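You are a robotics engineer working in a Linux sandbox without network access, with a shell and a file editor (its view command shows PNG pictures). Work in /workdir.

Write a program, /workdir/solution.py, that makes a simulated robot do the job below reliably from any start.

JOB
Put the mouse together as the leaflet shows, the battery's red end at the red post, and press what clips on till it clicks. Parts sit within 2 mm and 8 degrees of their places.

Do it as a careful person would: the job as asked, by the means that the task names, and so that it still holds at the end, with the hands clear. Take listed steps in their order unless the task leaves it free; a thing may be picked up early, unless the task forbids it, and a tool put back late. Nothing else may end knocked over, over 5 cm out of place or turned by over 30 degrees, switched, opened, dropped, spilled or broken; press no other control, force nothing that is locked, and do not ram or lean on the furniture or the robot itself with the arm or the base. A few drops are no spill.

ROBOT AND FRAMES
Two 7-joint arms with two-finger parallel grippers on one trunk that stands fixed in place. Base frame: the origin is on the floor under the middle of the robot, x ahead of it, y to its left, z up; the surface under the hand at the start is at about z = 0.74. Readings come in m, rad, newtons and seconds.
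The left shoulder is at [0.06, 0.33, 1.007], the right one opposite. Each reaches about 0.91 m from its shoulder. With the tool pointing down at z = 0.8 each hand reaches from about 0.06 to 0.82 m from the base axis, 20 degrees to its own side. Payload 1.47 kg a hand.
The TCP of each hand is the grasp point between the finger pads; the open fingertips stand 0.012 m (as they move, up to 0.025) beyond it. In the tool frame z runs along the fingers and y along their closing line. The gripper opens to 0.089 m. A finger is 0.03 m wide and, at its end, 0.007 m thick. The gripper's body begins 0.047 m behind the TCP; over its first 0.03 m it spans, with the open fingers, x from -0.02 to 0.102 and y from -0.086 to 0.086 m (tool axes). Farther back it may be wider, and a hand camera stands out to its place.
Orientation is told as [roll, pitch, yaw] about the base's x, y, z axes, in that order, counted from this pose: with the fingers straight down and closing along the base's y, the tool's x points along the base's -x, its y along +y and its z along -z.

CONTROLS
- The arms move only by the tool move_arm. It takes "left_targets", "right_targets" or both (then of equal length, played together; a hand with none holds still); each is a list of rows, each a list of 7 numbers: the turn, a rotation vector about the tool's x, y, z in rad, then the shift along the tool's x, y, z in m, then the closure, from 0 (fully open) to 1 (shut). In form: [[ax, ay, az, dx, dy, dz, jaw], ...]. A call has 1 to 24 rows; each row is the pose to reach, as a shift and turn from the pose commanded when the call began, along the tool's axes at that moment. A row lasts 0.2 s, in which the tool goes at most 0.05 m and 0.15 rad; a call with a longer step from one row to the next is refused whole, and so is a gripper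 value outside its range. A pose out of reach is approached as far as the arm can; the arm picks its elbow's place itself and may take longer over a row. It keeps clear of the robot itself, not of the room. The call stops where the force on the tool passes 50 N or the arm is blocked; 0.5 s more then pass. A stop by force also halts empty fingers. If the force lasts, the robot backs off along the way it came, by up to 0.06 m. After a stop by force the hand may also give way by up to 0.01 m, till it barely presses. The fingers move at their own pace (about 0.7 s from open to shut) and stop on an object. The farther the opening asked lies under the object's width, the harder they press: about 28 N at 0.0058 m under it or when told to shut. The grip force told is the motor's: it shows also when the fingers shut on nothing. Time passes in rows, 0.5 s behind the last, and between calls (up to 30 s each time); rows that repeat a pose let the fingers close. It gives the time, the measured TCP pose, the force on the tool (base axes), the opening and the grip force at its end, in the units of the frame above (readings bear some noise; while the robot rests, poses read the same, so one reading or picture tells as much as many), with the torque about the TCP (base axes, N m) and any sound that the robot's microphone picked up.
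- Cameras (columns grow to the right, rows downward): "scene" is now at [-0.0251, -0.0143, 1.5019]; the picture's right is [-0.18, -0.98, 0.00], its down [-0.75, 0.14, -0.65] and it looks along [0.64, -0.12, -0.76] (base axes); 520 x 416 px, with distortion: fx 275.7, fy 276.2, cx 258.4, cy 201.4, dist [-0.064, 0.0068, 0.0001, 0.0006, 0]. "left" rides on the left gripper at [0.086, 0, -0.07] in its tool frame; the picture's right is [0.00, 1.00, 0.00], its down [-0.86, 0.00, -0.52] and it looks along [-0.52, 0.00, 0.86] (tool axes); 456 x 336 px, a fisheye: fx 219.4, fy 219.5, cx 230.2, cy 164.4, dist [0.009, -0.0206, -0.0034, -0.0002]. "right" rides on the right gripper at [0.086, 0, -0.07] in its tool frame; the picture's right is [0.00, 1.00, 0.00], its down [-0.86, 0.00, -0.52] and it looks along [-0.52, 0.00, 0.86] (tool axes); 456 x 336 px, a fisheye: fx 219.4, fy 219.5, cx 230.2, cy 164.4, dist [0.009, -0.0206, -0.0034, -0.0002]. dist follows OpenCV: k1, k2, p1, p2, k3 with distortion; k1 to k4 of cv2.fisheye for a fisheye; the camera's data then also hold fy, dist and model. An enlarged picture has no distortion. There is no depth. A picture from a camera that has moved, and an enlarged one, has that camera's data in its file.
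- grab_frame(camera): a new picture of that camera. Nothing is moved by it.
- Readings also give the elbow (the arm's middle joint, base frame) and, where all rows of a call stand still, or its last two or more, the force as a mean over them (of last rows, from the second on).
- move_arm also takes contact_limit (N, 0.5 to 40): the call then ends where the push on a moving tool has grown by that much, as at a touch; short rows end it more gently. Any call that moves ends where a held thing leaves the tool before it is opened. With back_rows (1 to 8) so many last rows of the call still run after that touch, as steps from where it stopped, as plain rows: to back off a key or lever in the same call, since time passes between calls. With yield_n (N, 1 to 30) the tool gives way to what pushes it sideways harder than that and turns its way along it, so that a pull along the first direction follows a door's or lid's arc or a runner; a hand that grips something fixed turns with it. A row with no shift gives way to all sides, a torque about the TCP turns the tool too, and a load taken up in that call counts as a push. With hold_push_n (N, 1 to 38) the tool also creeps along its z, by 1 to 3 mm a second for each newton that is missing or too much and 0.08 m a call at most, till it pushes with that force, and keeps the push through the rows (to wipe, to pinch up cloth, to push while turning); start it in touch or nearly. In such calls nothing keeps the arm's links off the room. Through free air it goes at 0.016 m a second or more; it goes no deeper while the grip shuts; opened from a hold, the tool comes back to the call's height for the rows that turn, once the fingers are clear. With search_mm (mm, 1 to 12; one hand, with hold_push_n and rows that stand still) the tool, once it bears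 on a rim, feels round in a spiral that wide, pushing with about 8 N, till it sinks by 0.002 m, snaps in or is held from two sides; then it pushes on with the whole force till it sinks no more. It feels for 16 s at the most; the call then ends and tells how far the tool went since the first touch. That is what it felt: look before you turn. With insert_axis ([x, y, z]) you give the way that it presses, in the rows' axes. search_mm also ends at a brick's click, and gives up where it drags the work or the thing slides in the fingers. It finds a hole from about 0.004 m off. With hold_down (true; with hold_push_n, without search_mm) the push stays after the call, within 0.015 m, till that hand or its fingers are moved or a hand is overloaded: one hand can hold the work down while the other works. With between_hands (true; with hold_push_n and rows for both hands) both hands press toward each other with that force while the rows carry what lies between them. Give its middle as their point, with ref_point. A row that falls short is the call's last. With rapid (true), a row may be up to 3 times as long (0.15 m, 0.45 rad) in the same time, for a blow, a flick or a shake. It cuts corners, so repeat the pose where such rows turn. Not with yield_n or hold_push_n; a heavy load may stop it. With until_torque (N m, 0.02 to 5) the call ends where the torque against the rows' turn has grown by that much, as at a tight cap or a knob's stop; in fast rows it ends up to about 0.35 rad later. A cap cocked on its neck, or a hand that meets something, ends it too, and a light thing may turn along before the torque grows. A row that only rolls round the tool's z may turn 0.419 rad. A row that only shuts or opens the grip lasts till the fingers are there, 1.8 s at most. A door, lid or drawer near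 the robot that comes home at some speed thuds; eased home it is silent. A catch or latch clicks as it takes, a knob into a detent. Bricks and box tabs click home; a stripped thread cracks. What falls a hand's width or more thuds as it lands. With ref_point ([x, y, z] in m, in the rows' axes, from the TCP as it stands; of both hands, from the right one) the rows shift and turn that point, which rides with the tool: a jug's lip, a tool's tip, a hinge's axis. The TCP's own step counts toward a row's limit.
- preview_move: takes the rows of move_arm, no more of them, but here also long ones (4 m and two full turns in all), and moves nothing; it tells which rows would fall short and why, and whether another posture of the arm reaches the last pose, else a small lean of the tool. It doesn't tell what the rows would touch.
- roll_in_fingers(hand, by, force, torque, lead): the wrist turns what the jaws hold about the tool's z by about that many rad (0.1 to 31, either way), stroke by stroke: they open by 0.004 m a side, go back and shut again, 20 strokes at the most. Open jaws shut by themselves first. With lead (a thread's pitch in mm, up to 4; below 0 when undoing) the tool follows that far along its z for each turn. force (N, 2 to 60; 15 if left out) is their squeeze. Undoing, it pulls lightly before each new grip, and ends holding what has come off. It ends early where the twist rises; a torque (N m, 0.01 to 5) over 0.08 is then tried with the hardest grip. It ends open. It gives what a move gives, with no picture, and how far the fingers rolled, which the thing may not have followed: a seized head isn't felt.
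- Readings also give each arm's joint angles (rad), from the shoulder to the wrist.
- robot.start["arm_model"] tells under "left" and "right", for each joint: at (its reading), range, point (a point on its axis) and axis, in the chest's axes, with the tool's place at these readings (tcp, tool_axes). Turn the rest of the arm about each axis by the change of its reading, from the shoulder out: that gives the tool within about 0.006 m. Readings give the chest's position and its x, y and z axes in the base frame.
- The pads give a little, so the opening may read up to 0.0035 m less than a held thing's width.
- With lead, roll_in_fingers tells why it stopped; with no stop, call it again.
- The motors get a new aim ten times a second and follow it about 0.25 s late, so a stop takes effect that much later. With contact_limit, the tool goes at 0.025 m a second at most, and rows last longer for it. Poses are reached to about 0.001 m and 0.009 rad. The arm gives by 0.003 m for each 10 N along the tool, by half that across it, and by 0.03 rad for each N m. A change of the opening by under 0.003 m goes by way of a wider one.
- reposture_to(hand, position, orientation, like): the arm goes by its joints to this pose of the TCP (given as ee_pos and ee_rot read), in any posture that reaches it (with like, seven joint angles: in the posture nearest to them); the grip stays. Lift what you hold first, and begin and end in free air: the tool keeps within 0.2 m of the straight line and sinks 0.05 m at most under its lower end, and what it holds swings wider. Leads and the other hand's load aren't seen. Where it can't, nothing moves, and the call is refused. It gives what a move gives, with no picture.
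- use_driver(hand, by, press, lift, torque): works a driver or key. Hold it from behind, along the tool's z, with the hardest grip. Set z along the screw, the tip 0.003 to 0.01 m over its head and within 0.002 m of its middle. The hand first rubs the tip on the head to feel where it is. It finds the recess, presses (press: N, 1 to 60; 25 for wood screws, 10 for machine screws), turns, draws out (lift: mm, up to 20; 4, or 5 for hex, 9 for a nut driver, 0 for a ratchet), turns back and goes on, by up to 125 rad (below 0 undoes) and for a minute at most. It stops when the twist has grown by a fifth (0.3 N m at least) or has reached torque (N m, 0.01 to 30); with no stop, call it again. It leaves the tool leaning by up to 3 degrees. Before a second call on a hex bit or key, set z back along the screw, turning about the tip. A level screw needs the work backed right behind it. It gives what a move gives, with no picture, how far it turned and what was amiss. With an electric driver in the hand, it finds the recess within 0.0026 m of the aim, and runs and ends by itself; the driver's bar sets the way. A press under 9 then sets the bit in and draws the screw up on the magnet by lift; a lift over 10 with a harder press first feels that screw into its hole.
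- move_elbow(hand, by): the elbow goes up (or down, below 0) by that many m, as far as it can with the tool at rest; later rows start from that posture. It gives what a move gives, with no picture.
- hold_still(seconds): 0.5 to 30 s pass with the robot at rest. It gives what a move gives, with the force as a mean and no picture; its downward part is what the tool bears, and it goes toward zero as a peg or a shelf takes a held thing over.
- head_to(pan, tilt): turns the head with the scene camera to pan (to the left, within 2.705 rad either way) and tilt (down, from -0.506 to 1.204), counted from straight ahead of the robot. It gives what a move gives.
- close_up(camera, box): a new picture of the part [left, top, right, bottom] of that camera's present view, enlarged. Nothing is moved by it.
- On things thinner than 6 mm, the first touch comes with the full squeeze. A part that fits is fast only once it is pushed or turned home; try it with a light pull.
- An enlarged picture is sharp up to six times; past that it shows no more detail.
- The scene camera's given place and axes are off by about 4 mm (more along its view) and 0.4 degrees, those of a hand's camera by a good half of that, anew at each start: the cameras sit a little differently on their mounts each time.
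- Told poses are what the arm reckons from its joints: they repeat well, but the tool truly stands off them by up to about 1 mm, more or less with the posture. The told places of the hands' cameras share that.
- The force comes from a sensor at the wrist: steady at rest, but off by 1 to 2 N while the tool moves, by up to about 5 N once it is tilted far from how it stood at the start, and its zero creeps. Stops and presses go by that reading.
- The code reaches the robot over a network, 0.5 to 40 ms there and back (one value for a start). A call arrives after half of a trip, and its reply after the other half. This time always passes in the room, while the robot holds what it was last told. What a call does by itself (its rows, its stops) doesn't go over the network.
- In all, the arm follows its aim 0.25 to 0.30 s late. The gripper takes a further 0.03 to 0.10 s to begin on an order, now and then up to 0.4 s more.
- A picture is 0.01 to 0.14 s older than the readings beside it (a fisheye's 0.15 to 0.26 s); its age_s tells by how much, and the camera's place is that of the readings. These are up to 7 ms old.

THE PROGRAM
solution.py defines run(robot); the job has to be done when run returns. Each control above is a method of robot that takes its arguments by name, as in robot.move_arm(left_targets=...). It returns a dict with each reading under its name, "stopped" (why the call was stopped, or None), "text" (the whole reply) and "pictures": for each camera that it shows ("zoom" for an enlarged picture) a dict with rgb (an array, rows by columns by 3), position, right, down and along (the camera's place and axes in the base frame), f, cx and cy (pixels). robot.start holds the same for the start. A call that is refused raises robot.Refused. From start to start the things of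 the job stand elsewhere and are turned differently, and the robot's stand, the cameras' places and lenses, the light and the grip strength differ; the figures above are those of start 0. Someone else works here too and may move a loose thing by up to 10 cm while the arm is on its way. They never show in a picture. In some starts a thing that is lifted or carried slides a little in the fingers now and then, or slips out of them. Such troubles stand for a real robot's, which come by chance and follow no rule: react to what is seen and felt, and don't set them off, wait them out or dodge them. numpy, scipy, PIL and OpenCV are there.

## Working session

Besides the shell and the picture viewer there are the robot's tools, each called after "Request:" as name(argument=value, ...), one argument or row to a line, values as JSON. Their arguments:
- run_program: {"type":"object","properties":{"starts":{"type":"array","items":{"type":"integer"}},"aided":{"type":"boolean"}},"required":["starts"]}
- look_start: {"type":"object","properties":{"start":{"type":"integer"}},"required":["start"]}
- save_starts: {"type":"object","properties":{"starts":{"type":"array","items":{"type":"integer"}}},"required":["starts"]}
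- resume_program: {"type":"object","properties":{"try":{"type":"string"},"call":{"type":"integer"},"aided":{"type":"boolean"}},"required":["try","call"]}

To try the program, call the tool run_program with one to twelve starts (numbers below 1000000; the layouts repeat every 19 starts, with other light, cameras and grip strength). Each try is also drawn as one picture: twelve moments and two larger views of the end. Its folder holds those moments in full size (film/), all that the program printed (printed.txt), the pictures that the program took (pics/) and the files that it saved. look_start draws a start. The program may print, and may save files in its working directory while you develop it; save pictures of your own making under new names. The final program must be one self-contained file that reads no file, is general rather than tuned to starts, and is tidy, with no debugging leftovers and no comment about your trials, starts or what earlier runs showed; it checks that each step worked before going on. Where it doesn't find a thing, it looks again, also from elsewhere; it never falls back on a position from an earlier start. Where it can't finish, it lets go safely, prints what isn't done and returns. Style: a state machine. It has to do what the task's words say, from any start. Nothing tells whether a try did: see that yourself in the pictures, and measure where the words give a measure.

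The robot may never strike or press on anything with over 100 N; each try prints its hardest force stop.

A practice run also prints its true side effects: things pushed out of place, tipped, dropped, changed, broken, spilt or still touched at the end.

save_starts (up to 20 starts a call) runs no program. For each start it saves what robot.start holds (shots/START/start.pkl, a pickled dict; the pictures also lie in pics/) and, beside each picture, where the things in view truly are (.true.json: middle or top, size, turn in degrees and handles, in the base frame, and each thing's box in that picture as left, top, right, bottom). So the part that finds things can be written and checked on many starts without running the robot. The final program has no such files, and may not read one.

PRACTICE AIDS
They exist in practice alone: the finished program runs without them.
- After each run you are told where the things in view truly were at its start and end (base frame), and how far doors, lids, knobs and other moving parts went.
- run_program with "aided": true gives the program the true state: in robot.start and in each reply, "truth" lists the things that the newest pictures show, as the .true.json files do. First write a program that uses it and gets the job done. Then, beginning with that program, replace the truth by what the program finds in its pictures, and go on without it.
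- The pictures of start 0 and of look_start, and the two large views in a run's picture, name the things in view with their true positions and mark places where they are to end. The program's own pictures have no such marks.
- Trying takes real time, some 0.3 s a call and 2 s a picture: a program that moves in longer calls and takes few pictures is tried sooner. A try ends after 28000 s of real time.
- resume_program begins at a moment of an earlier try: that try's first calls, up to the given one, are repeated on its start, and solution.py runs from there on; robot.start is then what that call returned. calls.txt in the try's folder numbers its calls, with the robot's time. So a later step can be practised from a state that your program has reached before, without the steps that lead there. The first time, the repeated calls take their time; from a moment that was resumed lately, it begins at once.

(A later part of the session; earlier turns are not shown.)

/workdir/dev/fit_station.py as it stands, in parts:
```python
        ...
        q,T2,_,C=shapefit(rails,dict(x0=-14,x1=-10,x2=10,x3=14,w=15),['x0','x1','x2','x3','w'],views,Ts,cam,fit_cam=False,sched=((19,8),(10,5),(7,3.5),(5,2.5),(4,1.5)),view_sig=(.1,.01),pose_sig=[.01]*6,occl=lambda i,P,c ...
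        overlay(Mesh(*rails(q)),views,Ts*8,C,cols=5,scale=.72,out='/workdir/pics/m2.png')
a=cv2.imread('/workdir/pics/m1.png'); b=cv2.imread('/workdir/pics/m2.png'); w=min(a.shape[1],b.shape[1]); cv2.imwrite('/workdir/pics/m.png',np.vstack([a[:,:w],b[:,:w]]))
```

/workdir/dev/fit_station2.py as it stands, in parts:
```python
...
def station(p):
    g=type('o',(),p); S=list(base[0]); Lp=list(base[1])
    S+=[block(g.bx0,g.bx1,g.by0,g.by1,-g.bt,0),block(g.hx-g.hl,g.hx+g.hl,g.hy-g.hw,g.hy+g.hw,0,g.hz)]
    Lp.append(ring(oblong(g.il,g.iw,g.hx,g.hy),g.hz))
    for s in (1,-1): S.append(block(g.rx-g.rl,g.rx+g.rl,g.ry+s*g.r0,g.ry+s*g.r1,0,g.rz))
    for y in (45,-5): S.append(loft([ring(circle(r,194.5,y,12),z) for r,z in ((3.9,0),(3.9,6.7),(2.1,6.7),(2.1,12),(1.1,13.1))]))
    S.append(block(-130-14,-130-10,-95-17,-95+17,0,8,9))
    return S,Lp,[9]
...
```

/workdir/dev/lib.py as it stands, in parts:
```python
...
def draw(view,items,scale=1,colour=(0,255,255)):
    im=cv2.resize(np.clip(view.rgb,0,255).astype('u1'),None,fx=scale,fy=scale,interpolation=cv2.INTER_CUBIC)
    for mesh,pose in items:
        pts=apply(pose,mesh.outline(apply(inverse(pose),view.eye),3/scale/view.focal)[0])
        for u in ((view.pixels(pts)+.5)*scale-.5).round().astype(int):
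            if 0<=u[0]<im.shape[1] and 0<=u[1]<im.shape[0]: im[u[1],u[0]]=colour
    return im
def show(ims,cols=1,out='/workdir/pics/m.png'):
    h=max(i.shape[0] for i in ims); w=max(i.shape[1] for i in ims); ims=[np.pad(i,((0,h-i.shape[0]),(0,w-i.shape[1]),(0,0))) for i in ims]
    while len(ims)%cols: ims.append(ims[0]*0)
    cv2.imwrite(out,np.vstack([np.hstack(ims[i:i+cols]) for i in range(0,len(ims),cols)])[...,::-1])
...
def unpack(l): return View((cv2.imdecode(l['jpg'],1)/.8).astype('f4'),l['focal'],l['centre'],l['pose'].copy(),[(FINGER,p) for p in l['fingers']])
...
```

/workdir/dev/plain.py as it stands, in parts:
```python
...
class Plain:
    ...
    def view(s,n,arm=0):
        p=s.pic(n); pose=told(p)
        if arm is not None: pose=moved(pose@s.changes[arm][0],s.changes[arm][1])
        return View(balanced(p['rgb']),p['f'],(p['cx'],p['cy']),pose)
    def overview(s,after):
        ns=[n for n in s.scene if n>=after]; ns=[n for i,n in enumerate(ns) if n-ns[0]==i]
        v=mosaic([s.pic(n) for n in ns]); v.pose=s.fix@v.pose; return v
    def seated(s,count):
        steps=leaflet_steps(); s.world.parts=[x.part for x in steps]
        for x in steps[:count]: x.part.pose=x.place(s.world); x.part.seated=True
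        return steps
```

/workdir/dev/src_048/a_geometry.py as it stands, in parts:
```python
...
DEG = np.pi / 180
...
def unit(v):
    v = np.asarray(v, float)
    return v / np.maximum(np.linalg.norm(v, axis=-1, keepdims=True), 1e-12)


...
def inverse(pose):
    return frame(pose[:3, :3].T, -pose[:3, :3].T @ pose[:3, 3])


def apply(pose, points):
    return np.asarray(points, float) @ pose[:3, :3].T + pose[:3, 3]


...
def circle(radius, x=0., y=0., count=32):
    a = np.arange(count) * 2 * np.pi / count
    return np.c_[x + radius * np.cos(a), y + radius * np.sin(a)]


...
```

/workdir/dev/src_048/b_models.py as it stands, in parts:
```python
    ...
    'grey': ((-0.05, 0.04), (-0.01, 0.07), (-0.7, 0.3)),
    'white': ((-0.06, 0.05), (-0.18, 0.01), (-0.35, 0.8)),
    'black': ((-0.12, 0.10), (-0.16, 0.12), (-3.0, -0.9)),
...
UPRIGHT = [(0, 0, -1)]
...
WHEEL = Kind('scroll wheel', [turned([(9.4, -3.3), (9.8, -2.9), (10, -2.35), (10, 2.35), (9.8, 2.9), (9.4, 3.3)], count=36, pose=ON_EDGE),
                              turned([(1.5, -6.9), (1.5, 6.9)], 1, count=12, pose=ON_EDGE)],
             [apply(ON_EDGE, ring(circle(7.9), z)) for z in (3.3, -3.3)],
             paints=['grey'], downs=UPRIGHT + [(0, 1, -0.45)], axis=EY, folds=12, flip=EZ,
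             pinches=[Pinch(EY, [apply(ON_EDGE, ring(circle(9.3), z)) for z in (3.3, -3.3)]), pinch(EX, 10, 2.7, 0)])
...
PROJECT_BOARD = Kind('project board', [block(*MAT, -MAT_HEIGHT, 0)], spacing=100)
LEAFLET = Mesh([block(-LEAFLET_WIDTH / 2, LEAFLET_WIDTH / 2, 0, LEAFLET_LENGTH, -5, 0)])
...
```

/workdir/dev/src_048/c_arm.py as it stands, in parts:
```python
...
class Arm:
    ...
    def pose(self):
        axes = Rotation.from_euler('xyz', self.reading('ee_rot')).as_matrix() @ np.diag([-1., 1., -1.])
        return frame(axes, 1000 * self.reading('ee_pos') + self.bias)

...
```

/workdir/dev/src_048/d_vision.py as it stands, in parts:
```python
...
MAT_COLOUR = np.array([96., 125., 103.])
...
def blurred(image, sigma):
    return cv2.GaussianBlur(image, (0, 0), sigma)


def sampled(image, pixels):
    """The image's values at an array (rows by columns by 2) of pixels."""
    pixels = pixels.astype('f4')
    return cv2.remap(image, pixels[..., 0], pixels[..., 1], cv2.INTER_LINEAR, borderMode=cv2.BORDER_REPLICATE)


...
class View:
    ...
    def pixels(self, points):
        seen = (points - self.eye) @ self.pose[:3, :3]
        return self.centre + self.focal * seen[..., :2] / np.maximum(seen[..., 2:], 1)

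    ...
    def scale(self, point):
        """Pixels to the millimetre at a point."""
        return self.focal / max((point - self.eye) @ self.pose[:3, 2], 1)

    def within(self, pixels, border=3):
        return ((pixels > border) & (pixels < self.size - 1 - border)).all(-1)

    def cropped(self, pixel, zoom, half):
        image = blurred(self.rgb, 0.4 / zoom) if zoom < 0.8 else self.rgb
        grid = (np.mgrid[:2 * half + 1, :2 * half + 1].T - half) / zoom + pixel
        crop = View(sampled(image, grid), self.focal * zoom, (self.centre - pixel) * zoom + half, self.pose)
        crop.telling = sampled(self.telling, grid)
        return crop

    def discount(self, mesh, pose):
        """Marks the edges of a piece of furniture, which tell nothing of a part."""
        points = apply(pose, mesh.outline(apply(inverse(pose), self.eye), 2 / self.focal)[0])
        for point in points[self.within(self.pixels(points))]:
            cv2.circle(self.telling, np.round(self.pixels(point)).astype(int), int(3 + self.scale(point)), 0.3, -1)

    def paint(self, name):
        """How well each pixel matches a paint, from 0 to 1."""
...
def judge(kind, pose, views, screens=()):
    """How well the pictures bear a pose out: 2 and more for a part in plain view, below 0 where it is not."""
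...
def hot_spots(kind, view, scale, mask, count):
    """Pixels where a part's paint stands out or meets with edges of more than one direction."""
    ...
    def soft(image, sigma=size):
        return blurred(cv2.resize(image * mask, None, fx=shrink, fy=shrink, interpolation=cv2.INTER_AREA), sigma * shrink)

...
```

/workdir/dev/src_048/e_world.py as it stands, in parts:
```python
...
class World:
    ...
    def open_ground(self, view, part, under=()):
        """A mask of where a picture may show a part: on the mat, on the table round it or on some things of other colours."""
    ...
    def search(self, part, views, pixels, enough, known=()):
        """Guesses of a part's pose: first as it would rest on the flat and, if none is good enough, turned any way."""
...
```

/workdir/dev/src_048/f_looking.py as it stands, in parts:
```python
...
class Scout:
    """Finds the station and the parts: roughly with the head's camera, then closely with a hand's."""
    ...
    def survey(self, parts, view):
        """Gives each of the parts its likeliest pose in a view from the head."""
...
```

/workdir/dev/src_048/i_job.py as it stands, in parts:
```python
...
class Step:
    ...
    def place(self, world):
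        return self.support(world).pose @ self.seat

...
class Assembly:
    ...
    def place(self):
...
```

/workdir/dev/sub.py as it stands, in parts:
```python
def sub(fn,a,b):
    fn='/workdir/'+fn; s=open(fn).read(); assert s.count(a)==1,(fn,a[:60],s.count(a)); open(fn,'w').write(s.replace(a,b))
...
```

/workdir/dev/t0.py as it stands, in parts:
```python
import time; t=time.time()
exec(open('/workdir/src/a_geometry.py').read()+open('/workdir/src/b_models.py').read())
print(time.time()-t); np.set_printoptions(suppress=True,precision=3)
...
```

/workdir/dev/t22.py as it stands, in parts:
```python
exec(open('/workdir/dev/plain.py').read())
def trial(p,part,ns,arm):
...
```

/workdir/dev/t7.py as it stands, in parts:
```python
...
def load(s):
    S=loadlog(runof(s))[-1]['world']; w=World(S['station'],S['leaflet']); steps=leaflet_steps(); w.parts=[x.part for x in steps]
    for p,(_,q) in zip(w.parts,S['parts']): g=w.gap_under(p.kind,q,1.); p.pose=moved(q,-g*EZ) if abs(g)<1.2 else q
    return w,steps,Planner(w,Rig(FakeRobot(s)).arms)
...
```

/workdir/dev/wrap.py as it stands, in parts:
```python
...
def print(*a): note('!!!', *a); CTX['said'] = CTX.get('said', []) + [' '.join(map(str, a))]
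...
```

View /workdir/pics/m.png

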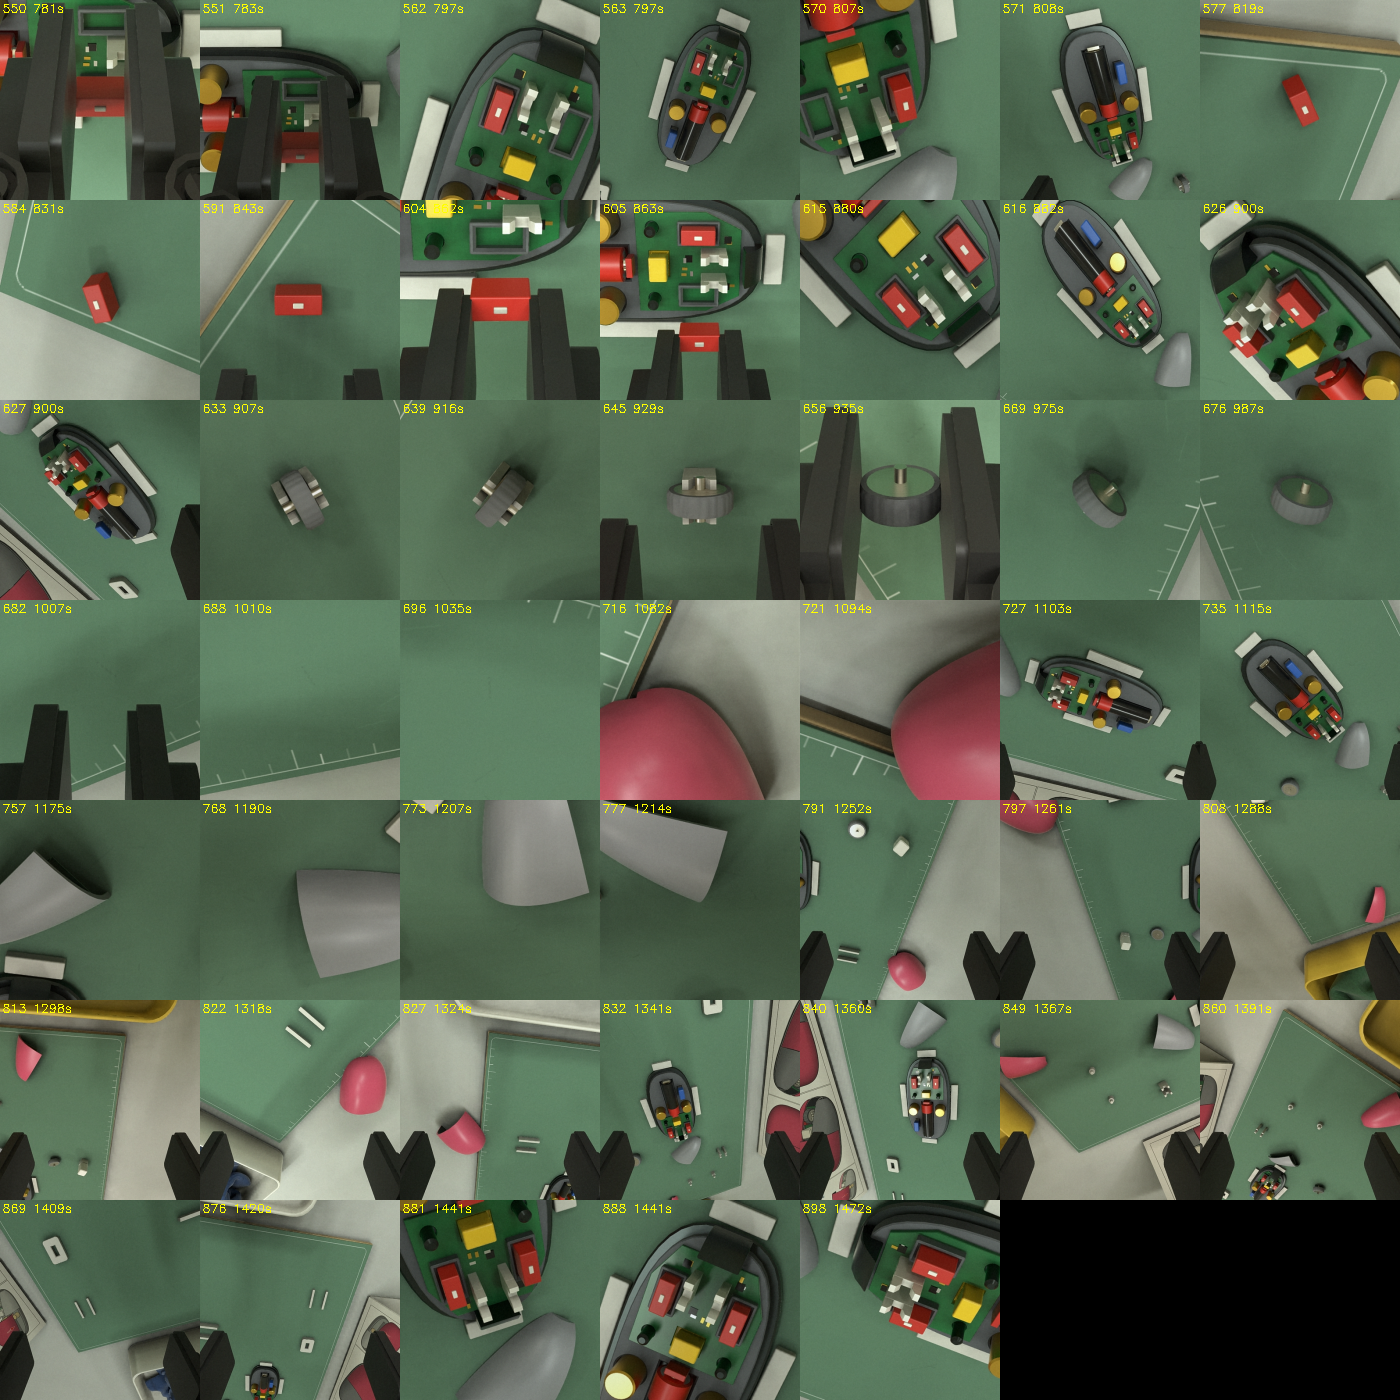

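```bash
cd /workdir && cat src/d_vision.py; cat dev/lib.py
```

```text
# ---------------------------------------------------------------- pictures

MAT_COLOUR = np.array([96., 125., 103.])
COARSE_RADIUS, COARSE_REACH = 20, 14

Trace = collections.namedtuple('Trace', 'points pixels normals offsets strengths shares')
Guess = collections.namedtuple('Guess', 'pose score')


def mat_pixels(rgb):
    red, green, blue = rgb.astype('f4').transpose(2, 0, 1)
    return (green > 1.12 * red) & (green > 1.12 * blue) & (green < 1.55 * red) & (green > 30)


def blurred(image, sigma):
    return cv2.GaussianBlur(image, (0, 0), sigma)


def sampled(image, pixels):
    """The image's values at an array (rows by columns by 2) of pixels."""
    pixels = pixels.astype('f4')
    return cv2.remap(image, pixels[..., 0], pixels[..., 1], cv2.INTER_LINEAR, borderMode=cv2.BORDER_REPLICATE)


def sixteenths(directions):
    return np.round(np.arctan2(directions[:, 1], directions[:, 0]) * 8 / np.pi).astype(int) % 16


def credit(edge):
    """What a point of an outline adds to the score of a pose, by the strength of the edge there."""
    return 1 - 2 * np.exp(-edge / 0.4)


def fitting(inside, outside):
    """By how much the paint on its two sides strengthens or weakens a rim."""
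    return 0.45 + inside * (1.05 - 0.55 * outside) - 0.2 * outside


def shares(pixels, normals):
    """Weights by which edges that run too close together in the picture count as one."""
    if len(pixels) < 2:
        return np.ones(len(pixels))
    a, b = cKDTree(pixels).query_pairs(3.5, output_type='ndarray').T
    overlap = (1 - np.linalg.norm(pixels[a] - pixels[b], axis=1) / 4) * 1.5 * (normals[a] * normals[b]).sum(1) ** 2
    return 1 / (1 + np.bincount(np.r_[a, b], np.r_[overlap, overlap], len(pixels)))


def visible(points, eye, screens):
    """Which points lie behind none of the screens, given as (mesh, pose)."""
    shown, rays = np.ones(len(points), bool), unit(points - eye)
    for mesh, pose in screens:
        middle = apply(pose, mesh.centre) - eye
        near = shown & (middle @ middle - (rays @ middle) ** 2 < mesh.radius ** 2)
        if near.any():
            shown[near] = ~mesh.hides(apply(inverse(pose), points[near]), apply(inverse(pose), eye), 0.8)
    return shown


class View:
    """A picture without distortion, with the pose of its camera and what of the robot is in its way."""

    def __init__(self, rgb, focal, centre, pose, screens=()):
        self.rgb, self.focal, self.centre, self.pose, self.screens = rgb, focal, np.array(centre), pose, list(screens)
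        self.colours = blurred(rgb, 0.8)
        self.image = 22 * np.sqrt(self.colours + 15)
        self.size = np.array(rgb.shape[1::-1])
        self.grain = 0.5 + 0.5 * np.median(np.linalg.norm(self.image[::4, 2::4] - self.image[::4, :-2:4], axis=2))
        self.paints, self.telling = {}, np.ones(rgb.shape[:2], 'f4')

    @property
    def eye(self):
        return self.pose[:3, 3]

    def pixels(self, points):
        seen = (points - self.eye) @ self.pose[:3, :3]
        return self.centre + self.focal * seen[..., :2] / np.maximum(seen[..., 2:], 1)

    def on_level(self, pixels, height):
        """Where the rays through the pixels come to a height."""
        rays = ((pixels - self.centre) / self.focal) @ self.pose[:3, :2].T + self.pose[:3, 2]
        return self.eye + rays * (height - self.eye[2]) / np.minimum(rays[..., 2:], -1e-3)

    def scale(self, point):
        """Pixels to the millimetre at a point."""
        return self.focal / max((point - self.eye) @ self.pose[:3, 2], 1)

    def within(self, pixels, border=3):
        return ((pixels > border) & (pixels < self.size - 1 - border)).all(-1)

    def cropped(self, pixel, zoom, half):
        image = blurred(self.rgb, 0.4 / zoom) if zoom < 0.8 else self.rgb
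        grid = (np.mgrid[:2 * half + 1, :2 * half + 1].T - half) / zoom + pixel
        crop = View(sampled(image, grid), self.focal * zoom, (self.centre - pixel) * zoom + half, self.pose)
        crop.telling = sampled(self.telling, grid)
        return crop

    def discount(self, mesh, pose):
        """Marks the edges of a piece of furniture, which tell nothing of a part."""
        points = apply(pose, mesh.outline(apply(inverse(pose), self.eye), 2 / self.focal)[0])
        for point in points[self.within(self.pixels(points))]:
            cv2.circle(self.telling, np.round(self.pixels(point)).astype(int), int(3 + self.scale(point)), 0.3, -1)

    def paint(self, name):
        """How well each pixel matches a paint, from 0 to 1."""
        if name not in self.paints:
            red, green, blue = np.log(self.colours + 8).transpose(2, 0, 1)
            tones = red - green, blue - green, np.maximum(np.maximum(red, green), blue) - np.log(MAT_COLOUR[1] + 8)
            excess = sum((np.maximum(np.maximum(low - tone, tone - high), 0) / (0.02 + 0.15 * (high - low))) ** 2
                         for tone, (low, high) in zip(tones, PAINTS[name]))
            self.paints[name] = np.exp(-excess).astype('f4')
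        return self.paints[name]

    def strength(self, gradient):
        """A gradient as the strength of an edge, from 0 to 1."""
        above = np.maximum(gradient - self.grain, 0)
        return above / (above + 5)

    def gradients(self):
        """The squared gradient as a vector of twice its angle, in which the colours add up."""
        across, down = cv2.Sobel(self.image, -1, 1, 0) / 8, cv2.Sobel(self.image, -1, 0, 1) / 8
        return (across ** 2 - down ** 2).sum(2), 2 * (across * down).sum(2)

    def edge_maps(self):
        """The strength of the edges across each of eight directions."""
        straight, slanted = self.gradients()
        squares = (straight * np.cos(a) + slanted * np.sin(a) for a in np.arange(8) * np.pi / 4)
        return np.array([blurred(self.strength(np.sqrt(np.maximum(square, 0))), 1.1) for square in squares], 'f4')

    def project(self, pose, points, tangents):
        """Pixels of edge points, and the edges' normals in the picture (outward on a rim)."""
        pixels = self.pixels(apply(pose, points))
        along = unit(self.pixels(apply(pose, points + 0.01 * tangents)) - pixels)
        return pixels, np.c_[-along[:, 1], along[:, 0]]

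    def shows(self, points, screens):
        return self.within(self.pixels(points)) & visible(points, self.eye, [*screens, *self.screens])

    def trace(self, mesh, pose, screens, reach, names=()):
        """Follows the mesh's visible edges in the picture, up to so many pixels to either side."""
        points, tangents, paints = mesh.outline(apply(inverse(pose), self.eye), 4 / self.focal)
        shown = self.shows(apply(pose, points), screens)
        if not shown.any():
            return None
        pixels, normals = self.project(pose, points[shown], tangents[shown])
        steps = np.arange(-reach - 2, reach + 3)
        lines = pixels[:, None] + steps[:, None] * normals[:, None]
        profiles = np.mean([sampled(self.image, lines + k * normals[:, None, ::-1] * [-1, 1]) for k in (-1.5, 0, 1.5)], 0)
        slope = np.linalg.norm(profiles[:, 2:] - profiles[:, :-2], axis=2) / 2
        before, here, after = slope[:, :-2], slope[:, 1:-1], slope[:, 2:]
        peaks = (here >= before) & (here > after)
        offsets = steps[2:-2] + peaks * 0.5 * (before - after) / np.minimum(before - 2 * here + after, -1e-6)
        strengths, paints = peaks * self.strength(here), paints[shown]
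        side = normals[:, None] * max(2.5, 0.6 * self.scale(apply(pose, mesh.centre)))
        for k, name in enumerate(names):
            factors = fitting(*(sampled(self.paint(name), lines[:, 2:-2] + way * side) for way in (-1, 1)))
            strengths[paints == k] *= factors[paints == k]
        best = np.arange(len(pixels)), (strengths * np.exp(-2 * (offsets / reach) ** 2)).argmax(1)
        return Trace(apply(pose, points[shown]), pixels, normals, offsets[best], strengths[best],
                     shares(pixels, normals))

    def sensitivity(self, trace):
        """How far each edge point moves along its normal, in pixels, for each millimetre that it moves in space."""
        seen = (trace.points - self.eye) @ self.pose[:3, :3]
        inward = -(trace.normals * seen[:, :2]).sum(1) / seen[:, 2]
        return self.focal / seen[:, 2:] * np.c_[trace.normals, inward] @ self.pose[:3, :3].T


def slide(view, mesh, pose, screens, reach):
    """The shift across the line of sight, up to so many millimetres, that lays the mesh's edges best on the picture's."""
    middle = apply(pose, mesh.centre)
    zoom = min(1., 20 / reach / view.scale(middle))
    crop = view.cropped((view.size - 1) / 2, zoom, int(view.size.max() * zoom / 2))
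    points, tangents, _ = mesh.outline(apply(inverse(pose), view.eye), 2 / crop.focal)
    shown = view.shows(apply(pose, points), screens)
    if not shown.any():
        return np.zeros(3)
    pixels, normals = crop.project(pose, points[shown], tangents[shown])
    steps = int(reach * crop.scale(middle)) + 1
    maps = np.pad(crop.edge_maps(), ((0, 0), (steps + 1, steps + 1), (steps + 1, steps + 1)))
    windows = np.lib.stride_tricks.sliding_window_view(maps, (2 * steps + 1, 2 * steps + 1), (1, 2))
    x, y = np.round(pixels).astype(int).T + 1
    scores = np.tensordot(shares(2 * pixels, normals), windows[sixteenths(normals) % 8, y, x], 1)
    row, column = divmod(scores.argmax(), 2 * steps + 1)
    return view.pose[:3, :2] @ (np.array([column, row]) - steps) / crop.scale(middle)


def robust_step(rows, offsets, strengths, spreads, drift, width):
    """The change of the unknowns that explains most offsets; each unknown has a spread and has drifted already."""
    change, stiffness = np.zeros(len(spreads)), np.asarray(spreads, float) ** -2
    for widening in (3, 2, 1.4, 1, 1, 1):
        weights = strengths / (1 + ((offsets - rows @ change) / (width * widening)) ** 2) ** 2 / 4
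        change = np.linalg.solve(rows.T @ (rows * weights[:, None]) + np.diag(stiffness),
                                 rows.T @ (weights * offsets) - stiffness * drift)
    return change


def fit(mesh, pose, views, play, reaches, screens=(), paints=(), axes=np.eye(3), wobble=0.1):
    """Moves a pose until the mesh's edges lie on those of the pictures.

    The play tells how far it may shift along the axes and turn about them; each camera may be off by the wobble.
    """
    spreads = np.r_[play, np.full(3 * len(views), wobble)]
    drift = np.zeros(len(spreads))
    for reach in reaches:
        middle, found = apply(pose, mesh.centre), []
        for k, view in enumerate(views):
            own = slice(6 + 3 * k, 9 + 3 * k)
            trace = view.trace(mesh, moved(pose, drift[own]), screens, reach, paints)
            if trace is not None:
                rows = np.zeros((len(trace.points), len(spreads)))
                rows[:, own] = view.sensitivity(trace)
                rows[:, :6] = np.c_[rows[:, own] @ axes, np.cross(trace.points - middle, rows[:, own]) @ axes]
                found.append((rows, trace.offsets, trace.strengths * trace.shares))
        if not found:
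            break
        change = robust_step(*map(np.concatenate, zip(*found)), spreads, drift, 0.3 * reach)
        pose, drift = moved(twisted(pose, axes @ change[3:6], middle), axes @ change[:3]), drift + change
    return pose


def judge(kind, pose, views, screens=()):
    """How well the pictures bear a pose out: 2 and more for a part in plain view, below 0 where it is not."""
    score = 0.
    for view in views:
        trace = view.trace(kind.mesh, pose, screens, 3, kind.paints)
        if trace is None:
            continue
        scale = view.scale(apply(pose, kind.mesh.centre))
        edges = trace.strengths * np.exp(-0.5 * (trace.offsets / max(0.9, 0.25 * scale)) ** 2)
        edges *= sampled(view.telling, trace.pixels[None])[0]
        score += credit(edges) @ trace.shares * 4 / scale / kind.mesh.radius
        for point, normal, name in kind.marks:
            spot = apply(pose, [point])
            if (view.eye - spot[0]) @ pose[:3, :3] @ normal >= 0 and view.shows(spot, screens)[0]:
                score += 2 * sampled(view.paint(name), view.pixels(spot)[None])[0, 0] - 1
    return Guess(pose, score / len(views))


def attitudes(kind, downs):
    """The ways in which a part may be turned while one of these directions points down."""
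    found = []
    for down in downs:
        level = rot(turn_between(down, -EZ))
        found += [rot(EZ * yaw * 12 * DEG) @ level for yaw in range(30 // kind.folds_about(down))]
    return found


def hot_spots(kind, view, scale, mask, count):
    """Pixels where a part's paint stands out or meets with edges of more than one direction."""
    size = 0.45 * kind.mesh.radius * scale
    shrink = min(1., 3 / size)

    def soft(image, sigma=size):
        return blurred(cv2.resize(image * mask, None, fx=shrink, fy=shrink, interpolation=cv2.INTER_AREA), sigma * shrink)

    straight, slanted = view.gradients()
    square = np.hypot(straight, slanted) + 1e-6
    edges = view.strength(np.sqrt(square)) * view.telling
    corners = np.maximum(soft(edges) - np.hypot(soft(edges * straight / square), soft(edges * slanted / square)), 0)
    paint = np.max([view.paint(name) for name in kind.paints], 0)
    own = np.max([view.paint(name) for name in kind.paints if name != 'black'], 0)
    spots = []
    for heat in ((soft(own) - 0.7 * soft(own, 3 * size)) * corners ** 0.2, soft(paint) * corners ** 0.7):
        rows, columns = np.nonzero((heat == cv2.dilate(heat, np.ones((5, 5)))) & (heat > 0.005))
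        order = np.argsort(-heat[rows, columns])[:count]
        spots += [spot for spot in (np.c_[columns, rows][order] + 0.5) / shrink - 0.5
                  if all(np.linalg.norm(spot - other) > 0.6 * size for other in spots)]
    return spots


def match(kind, view, pixel, floor, turns):
    """Slides the part's outline over the picture round a pixel: (score, attitude, pixel of its middle), best first."""
    mesh = kind.mesh
    zoom = COARSE_RADIUS / mesh.radius / view.scale(view.on_level(pixel, floor + mesh.radius / 2))
    half = 2 * COARSE_RADIUS + COARSE_REACH
    crop = view.cropped(pixel, zoom, half)
    edges = np.tile(1.15 * crop.edge_maps() * crop.telling, (2, 1, 1))
    grid = np.mgrid[:2 * half + 1, :2 * half + 1].T
    sides = [2.5 * np.array([np.cos(a), np.sin(a)]) for a in np.arange(16) * np.pi / 8]
    rims = [edges * [fitting(sampled(paint, grid - side), sampled(paint, grid + side)) for side in sides]
            for paint in map(crop.paint, kind.paints)]
    width = 2 * COARSE_REACH + 1
    windows = np.lib.stride_tricks.sliding_window_view(credit(np.array([edges, *rims])), (width, width), (2, 3))
    found = []
    for attitude in turns:
        middle = view.on_level(pixel, floor - ((mesh.hull - mesh.centre) @ attitude[2]).min())
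        pose = frame(attitude, middle - attitude @ mesh.centre)
        points, tangents, paints = mesh.sketch((view.eye - pose[:3, 3]) @ attitude)
        pixels, normals = crop.project(pose, points, tangents)
        x, y = np.clip(np.round(pixels).astype(int) - COARSE_REACH, 0, 2 * (half - COARSE_REACH)).T
        scores = np.tensordot(shares(2 * pixels, normals), windows[(paints + 1) % (len(rims) + 1), sixteenths(normals), y, x], 1)
        row, column = divmod(scores.argmax(), width)
        found.append((scores[row, column] / 10, attitude, pixel + (np.array([column, row]) - COARSE_REACH) / zoom))
    return sorted(found, key=lambda entry: -entry[0])
import glob,pickle,time,sys
for f in sorted(glob.glob('/workdir/src/*.py')): exec(compile(open(f).read(),f,'exec'))
np.set_printoptions(suppress=True,precision=2,linewidth=200)
def loadlog(run): return pickle.load(open(glob.glob(f'/workdir/runs/{run}')[0]+'/log.pkl','rb'))
def told(p): return frame(Rotation.from_matrix(np.array([p['right'],p['down'],p['along']]).T).as_matrix(),np.array(p['position'])*1000)
def balanced(rgb):
    m=mat_pixels(rgb); return (rgb*(MAT_COLOUR/np.median(rgb[m],axis=0)) if m.mean()>.03 else rgb*1.).astype('f4')
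def mosaic(P):
    f=min(p['f'] for p in P)
    lo=np.min([(-p['cx']*f/p['f'],-p['cy']*f/p['f']) for p in P],0); hi=np.max([((p['rgb'].shape[1]-p['cx'])*f/p['f'],(p['rgb'].shape[0]-p['cy'])*f/p['f']) for p in P],0)
    W,H=(hi-lo).astype(int); im=np.zeros((H,W,3),'u1')
    for p in P:
        k=f/p['f']; cv2.warpAffine(p['rgb'],np.array([[k,0,-lo[0]-k*p['cx']],[0,k,-lo[1]-k*p['cy']]]),(W,H),im,cv2.INTER_CUBIC,cv2.BORDER_TRANSPARENT)
    return View(balanced(im),f,-lo,told(P[0]))
def draw(view,items,scale=1,colour=(0,255,255)):
    im=cv2.resize(np.clip(view.rgb,0,255).astype('u1'),None,fx=scale,fy=scale,interpolation=cv2.INTER_CUBIC)
    for mesh,pose in items:
        pts=apply(pose,mesh.outline(apply(inverse(pose),view.eye),3/scale/view.focal)[0])
        for u in ((view.pixels(pts)+.5)*scale-.5).round().astype(int):
            if 0<=u[0]<im.shape[1] and 0<=u[1]<im.shape[0]: im[u[1],u[0]]=colour
    return im
def show(ims,cols=1,out='/workdir/pics/m.png'):
    h=max(i.shape[0] for i in ims); w=max(i.shape[1] for i in ims); ims=[np.pad(i,((0,h-i.shape[0]),(0,w-i.shape[1]),(0,0))) for i in ims]
    while len(ims)%cols: ims.append(ims[0]*0)
    cv2.imwrite(out,np.vstack([np.hstack(ims[i:i+cols]) for i in range(0,len(ims),cols)])[...,::-1])
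KIND={k.name:k for k in list(globals().values()) if isinstance(k,Kind)}
def unpack(l): return View((cv2.imdecode(l['jpg'],1)/.8).astype('f4'),l['focal'],l['centre'],l['pose'].copy(),[(FINGER,p) for p in l['fingers']])
def restore(s):
    w=World(s['station'],s['leaflet']); w.base.pose=s['base']; w.parts=[Thing(KIND[n],p) for n,p in s['parts']]; return w
def label(im,t): cv2.putText(im,t,(3,14),0,.45,(255,255,0),1); return im
```

```bash
cd /workdir && cat > dev/t27.py <<'E'
exec(open('/workdir/dev/plain.py').read())
p=Plain('048_start156'); steps=p.seated(8); w=p.world
first=[n for n in p.scene if n<p.hand[0]][1:]
v0=p.overview(first[0]); sc=Scout.__new__(Scout); sc.world=w
sc.survey([s.part for s in steps[9:]],v0)
for s in steps[9:]: print(s.part.kind.name, (inverse(w.station)@s.part.pose)[:3,3])
part=steps[8].part; true=np.array([640,-26,758.]); print('true',apply(inverse(w.station),true))
ims=[]
for after in (700,745):
    v=p.overview(after); v.discount(PROJECT_BOARD.mesh,w.station); v.discount(LEAFLET,w.leaflet_pose)
    mask=w.open_ground(v,part,w.fixtures[1:]); px=hot_spots(WHEEL,v,v.scale(w.station[:3,3]),mask,8); u=v.pixels(true)
    print(after,v.size,v.scale(true),'mask',mask[int(u[1]),int(u[0])],[round(np.linalg.norm(x-u)) for x in px])
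    g=w.search(part,[v],[u],1.5); print([(round(x.score,1),(inverse(w.station)@x.pose)[:3,3].round()) for x in g[:3]])
    g2=w.search(part,[v],px,1.5); print([(round(x.score,1),(inverse(w.station)@x.pose)[:3,3].round()) for x in g2[:3]])
    c=v.cropped(u,5,150); ims+=[draw(c,[]),draw(c,[(WHEEL.mesh,g[0].pose)]),np.repeat((c.paint('grey')*255).astype('u1')[...,None],3,2)]
for n in (791,797,735,813):
  for arm in (0,):
    v=p.view(n,arm); c=v.cropped(v.pixels(true),5,150); ims+=[draw(c,[])]
show(ims,5)
im=draw(v0,[]); v=p.overview(700); im=draw(v,[])
for x in px: cv2.circle(im,x.astype(int),12,(255,255,0),1)
show([im],1,'/workdir/pics/m2.png')
E
python dev/t27.py
```

```text
speed button [  76.37 -128.22    0.02]
pink cover [283.62 -78.98 -12.42]
grey cover [121.75  -2.85 -12.9 ]
palm shell [-153.86 -216.94   -2.48]
true [ 79.17 -77.35   7.28]
700 [1646  748] 1.5261086002502864 mask 1.0 [314, 459, 556, 459, 200, 577, 585, 211, 316, 555, 296, 621, 582, 467, 464]
[(np.float64(-0.3), array([ 79., -79.,   8.])), (np.float64(-0.4), array([ 78., -78.,   9.])), (np.float64(-0.4), array([ 78., -78.,   8.]))]
[(np.float64(-1.9), array([ -99., -197.,   -1.])), (np.float64(-2.0), array([ -99., -197.,   -1.])), (np.float64(-2.0), array([ -99., -197.,   -1.]))]
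745 [1647  747] 1.5274032113819227 mask 1.0 [313, 459, 558, 199, 594, 582, 459, 581, 317, 554, 621, 468, 459]
[(np.float64(-0.4), array([ 78., -77.,   8.])), (np.float64(-0.5), array([ 78., -78.,   8.])), (np.float64(-0.5), array([ 78., -77.,   8.]))]
[(0.0, array([-329.,   41.,   -1.])), (0.0, array([-332.,   44.,   -1.])), (0.0, array([-329.,   41.,   -1.]))]
```

View /workdir/pics/m.png

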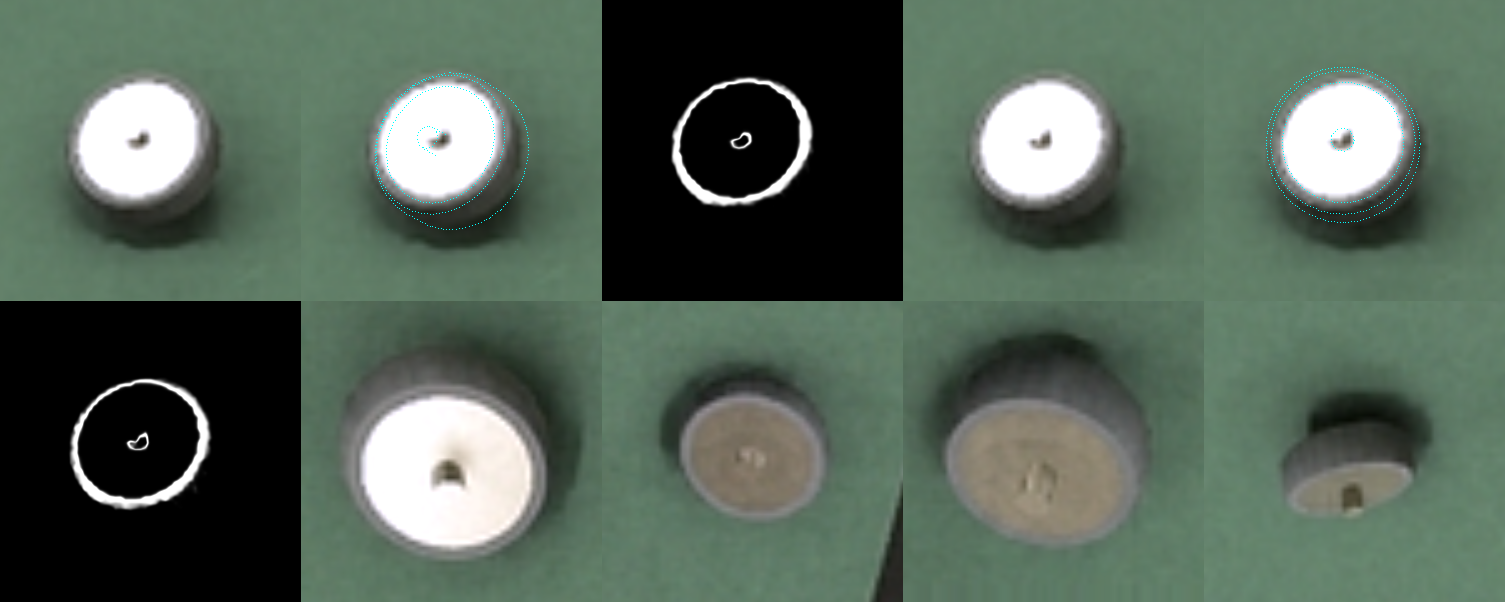

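View /workdir/pics/m2.png

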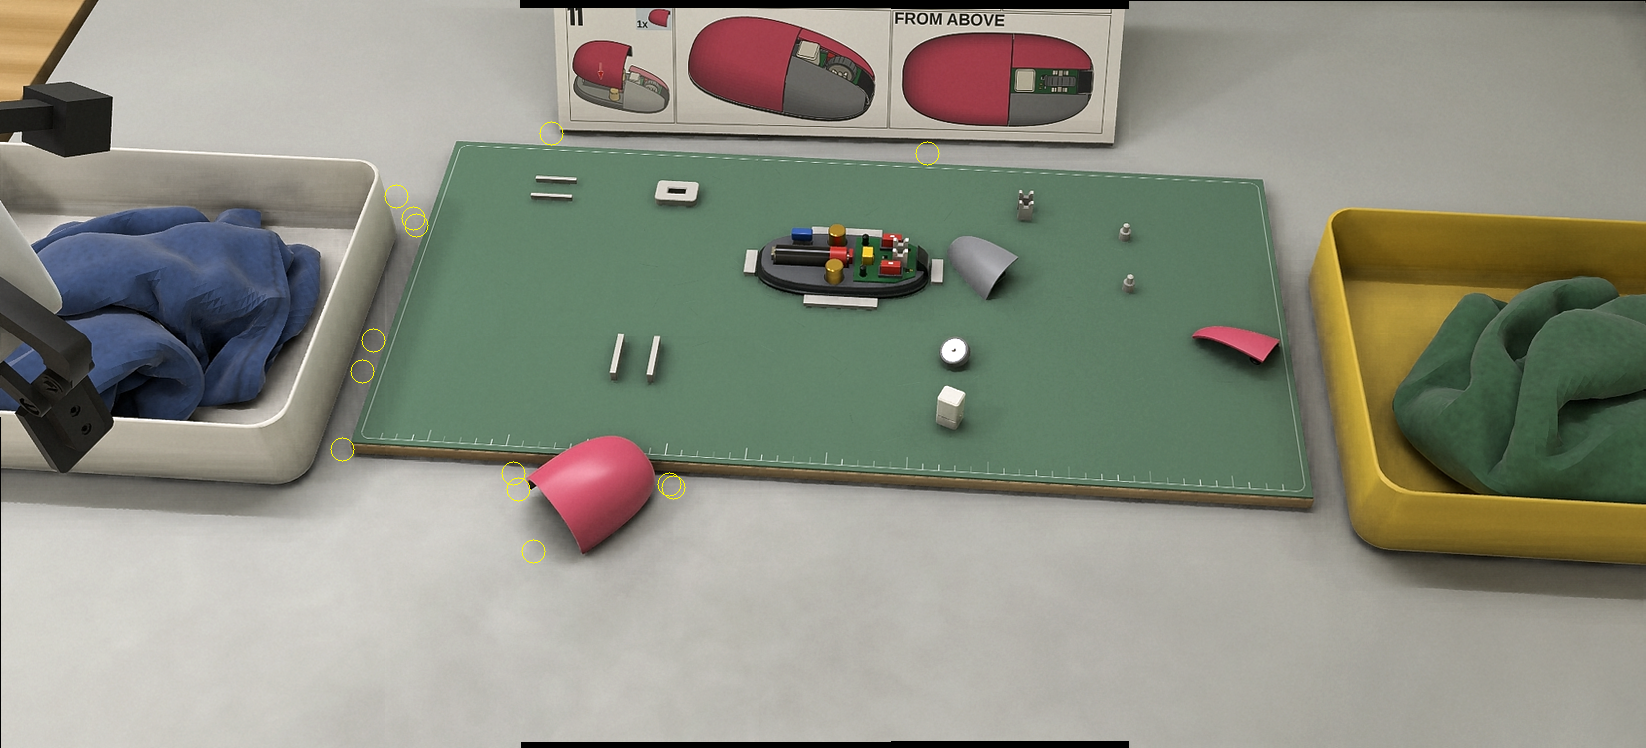

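```bash
cd /workdir && cat > dev/t28.py <<'E'
exec(open('/workdir/dev/lib.py').read())
T=[]; n=0; ims=[]
for d in sorted(glob.glob('/workdir/runs/04[0-57]_start*/log.pkl')+glob.glob('/workdir/runs/03[6-9]_start*/log.pkl')):
    L=pickle.load(open(d,'rb')); k=0
    for l in L:
        if l.get('fit') and l['fit'][0]=='scroll wheel' and 'locate' in l['tag'] and l['fit'][1] is not None:
            v=unpack(l); pose=l['fit'][1]
            if judge(WHEEL,pose,[v]).score<1.5: continue
            a=np.arange(36)*10*DEG; N=np.c_[np.cos(a),0*a,np.sin(a)]; P=apply(pose,10*N); ok=(unit(v.eye-P)*(N@pose[:3,:3].T)).sum(1)>.3
            c=np.log(sampled(v.colours,v.pixels(P[ok])[None])[0]+8); t=np.c_[c[:,0]-c[:,1],c[:,2]-c[:,1],c.max(1)-np.log(MAT_COLOUR[1]+8)]
            T.append(t); flat=abs(pose[2,1])>.5
            if flat: print(d[14:28],l['call'],np.percentile(t,[10,50,90],axis=0).T.ravel(), '%.1f'%judge(WHEEL,pose,[v]).score)
T=np.vstack(T); print(len(T)); print(np.percentile(T,[2,10,25,50,75,90,98],axis=0).T)
E
python dev/t28.py
```

```text
043_start122/l 827 [-0.04 -0.03 -0.02 -0.08 -0.06 -0.01 -0.57 -0.53 -0.5 ] 2.7
043_start122/l 833 [-0.08 -0.03 -0.01 -0.13 -0.1  -0.07 -0.57 -0.52 -0.46] 3.3
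1308
[[-0.07 -0.04 -0.02 -0.02 -0.01  0.    0.01]
 [-0.14 -0.09 -0.03 -0.    0.01  0.01  0.02]
 [-0.9  -0.6  -0.31 -0.05  0.05  0.1   0.19]]
```

```bash
cd /workdir && python - <<'E'
exec(open('/workdir/dev/sub.py').read())
sub('src/b_models.py',"""    'white': (""","""    'dark grey': ((-0.06, 0.03), (-0.10, 0.05), (-1.1, 0.15)),
    'white': (""")
sub('src/b_models.py',"paints=['grey'], downs=UPRIGHT + [(0, 1, -0.45)]","paints=['dark grey'], downs=UPRIGHT + [(0, 1, -0.45)]")
sub('src/d_vision.py','''    def paint(self, name):''','''    def changes(self, earlier):
        """A mask of where the picture differs from an earlier one that was taken from the same place."""
        grid = (np.mgrid[:self.size[0], :self.size[1]].T - self.centre) * earlier.focal / self.focal + earlier.centre
        difference = blurred(self.image - sampled(earlier.image, grid), 2)
        differs = (np.linalg.norm(difference, axis=2) > 40) | ~earlier.within(grid)
        return cv2.dilate(differs.astype('f4'), np.ones((15, 15)))

    def paint(self, name):''')
sub('src/d_vision.py','''"""Pixels where a part's paint stands out or meets with edges of more than one direction."""''',
 '''"""Pixels where a part's paint stands out, where edges of more than one direction meet, or both."""''')
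sub('src/d_vision.py',"soft(paint) * corners ** 0.7):","soft(paint) * corners ** 0.7, corners):")
E
cat > dev/t27.py <<'E'
exec(open('/workdir/dev/plain.py').read())
p=Plain('048_start156'); steps=p.seated(8); w=p.world
first=[n for n in p.scene if n<p.hand[0]][1:]
v0=p.overview(first[0]); sc=Scout.__new__(Scout); sc.world=w
sc.survey([s.part for s in steps[9:]],v0)
part=steps[8].part; true=np.array([640,-26,758.]); print('true',apply(inverse(w.station),true))
ims=[]
fmt=lambda g:[(round(float(x.score),1),(inverse(w.station)@x.pose)[:3,3].round()) for x in g[:3]]
for after in (700,745,1500):
    v=p.overview(after); v.discount(PROJECT_BOARD.mesh,w.station); v.discount(LEAFLET,w.leaflet_pose)
    mask=w.open_ground(v,part,w.fixtures[1:]); ch=v.changes(v0); u=v.pixels(true)
    for m in (mask,mask*ch):
        px=hot_spots(WHEEL,v,v.scale(w.station[:3,3]),m,8)
        print(after,[round(np.linalg.norm(x-u)) for x in px]); print('   ',fmt(w.search(part,[v],px,1.5)))
    g=w.search(part,[v],[u],1.5); print('   true',fmt(g))
    c=v.cropped(u,5,150); ims+=[draw(c,[]),draw(c,[(WHEEL.mesh,g[0].pose)]),np.repeat((c.paint('dark grey')*255).astype('u1')[...,None],3,2)]
im=(draw(v,[])*(.45+.55*ch[...,None])).astype('u1')
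for x in px: cv2.circle(im,x.astype(int),12,(255,255,0),1)
show([im,np.hstack(ims[:5])],1)
E
python dev/t27.py
```

```text
true [ 79.17 -77.35   7.28]
700 [562, 316, 347, 162, 452, 405, 582, 350, 407, 621, 350, 263, 237, 166, 207, 185, 7, 5, 336, 309, 346]
    [(0.5, array([ 78., -77.,   8.])), (0.4, array([ 78., -77.,   8.])), (0.2, array([ 78., -77.,   8.]))]
700 [162, 343, 808, 856, 865, 381, 674, 587, 10, 814, 830, 614, 166, 7, 5, 346, 308, 329, 296]
    [(1.4, array([125.,  64.,  10.])), (1.3, array([125.,  64.,  10.])), (1.3, array([126.,  64.,  10.]))]
   true [(0.5, array([ 78., -77.,   8.])), (0.4, array([ 78., -77.,   8.])), (0.3, array([ 78., -77.,   8.]))]
745 [562, 587, 317, 348, 564, 163, 407, 351, 351, 621, 237, 208, 185, 7, 337, 309, 6, 346]
    [(0.7, array([ 78., -77.,   8.])), (0.7, array([ 78., -77.,   8.])), (0.6, array([ 78., -77.,   8.]))]
745 [163, 341, 578, 804, 867, 856, 429, 414, 576, 589, 9, 638, 845, 821, 824, 7, 6, 346, 310, 13, 331]
    [(1.7, array([125.,  64.,  10.])), (1.3, array([126.,  63.,  10.])), (1.2, array([125.,  63.,  10.]))]
   true [(0.8, array([ 78., -77.,   8.])), (0.7, array([ 78., -77.,   8.])), (0.5, array([ 78., -77.,   8.]))]
1500 [562, 587, 317, 349, 163, 408, 453, 352, 409, 622, 554, 587, 168, 206, 186, 6, 345, 336, 6, 310]
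    [(0.6, array([ 78., -77.,   8.])), (0.5, array([ 78., -77.,   8.])), (0.5, array([ 78., -77.,   8.]))]
1500 [163, 341, 809, 580, 865, 382, 431, 590, 576, 9, 815, 611, 589, 6, 345, 6, 310, 331]
    [(1.9, array([124.,  50.,  22.])), (1.8, array([124.,  50.,  22.])), (1.7, array([124.,  50.,  22.]))]
   true [(1.1, array([ 78., -77.,   8.])), (0.8, array([ 78., -77.,   8.])), (0.6, array([ 78., -77.,   8.]))]
```

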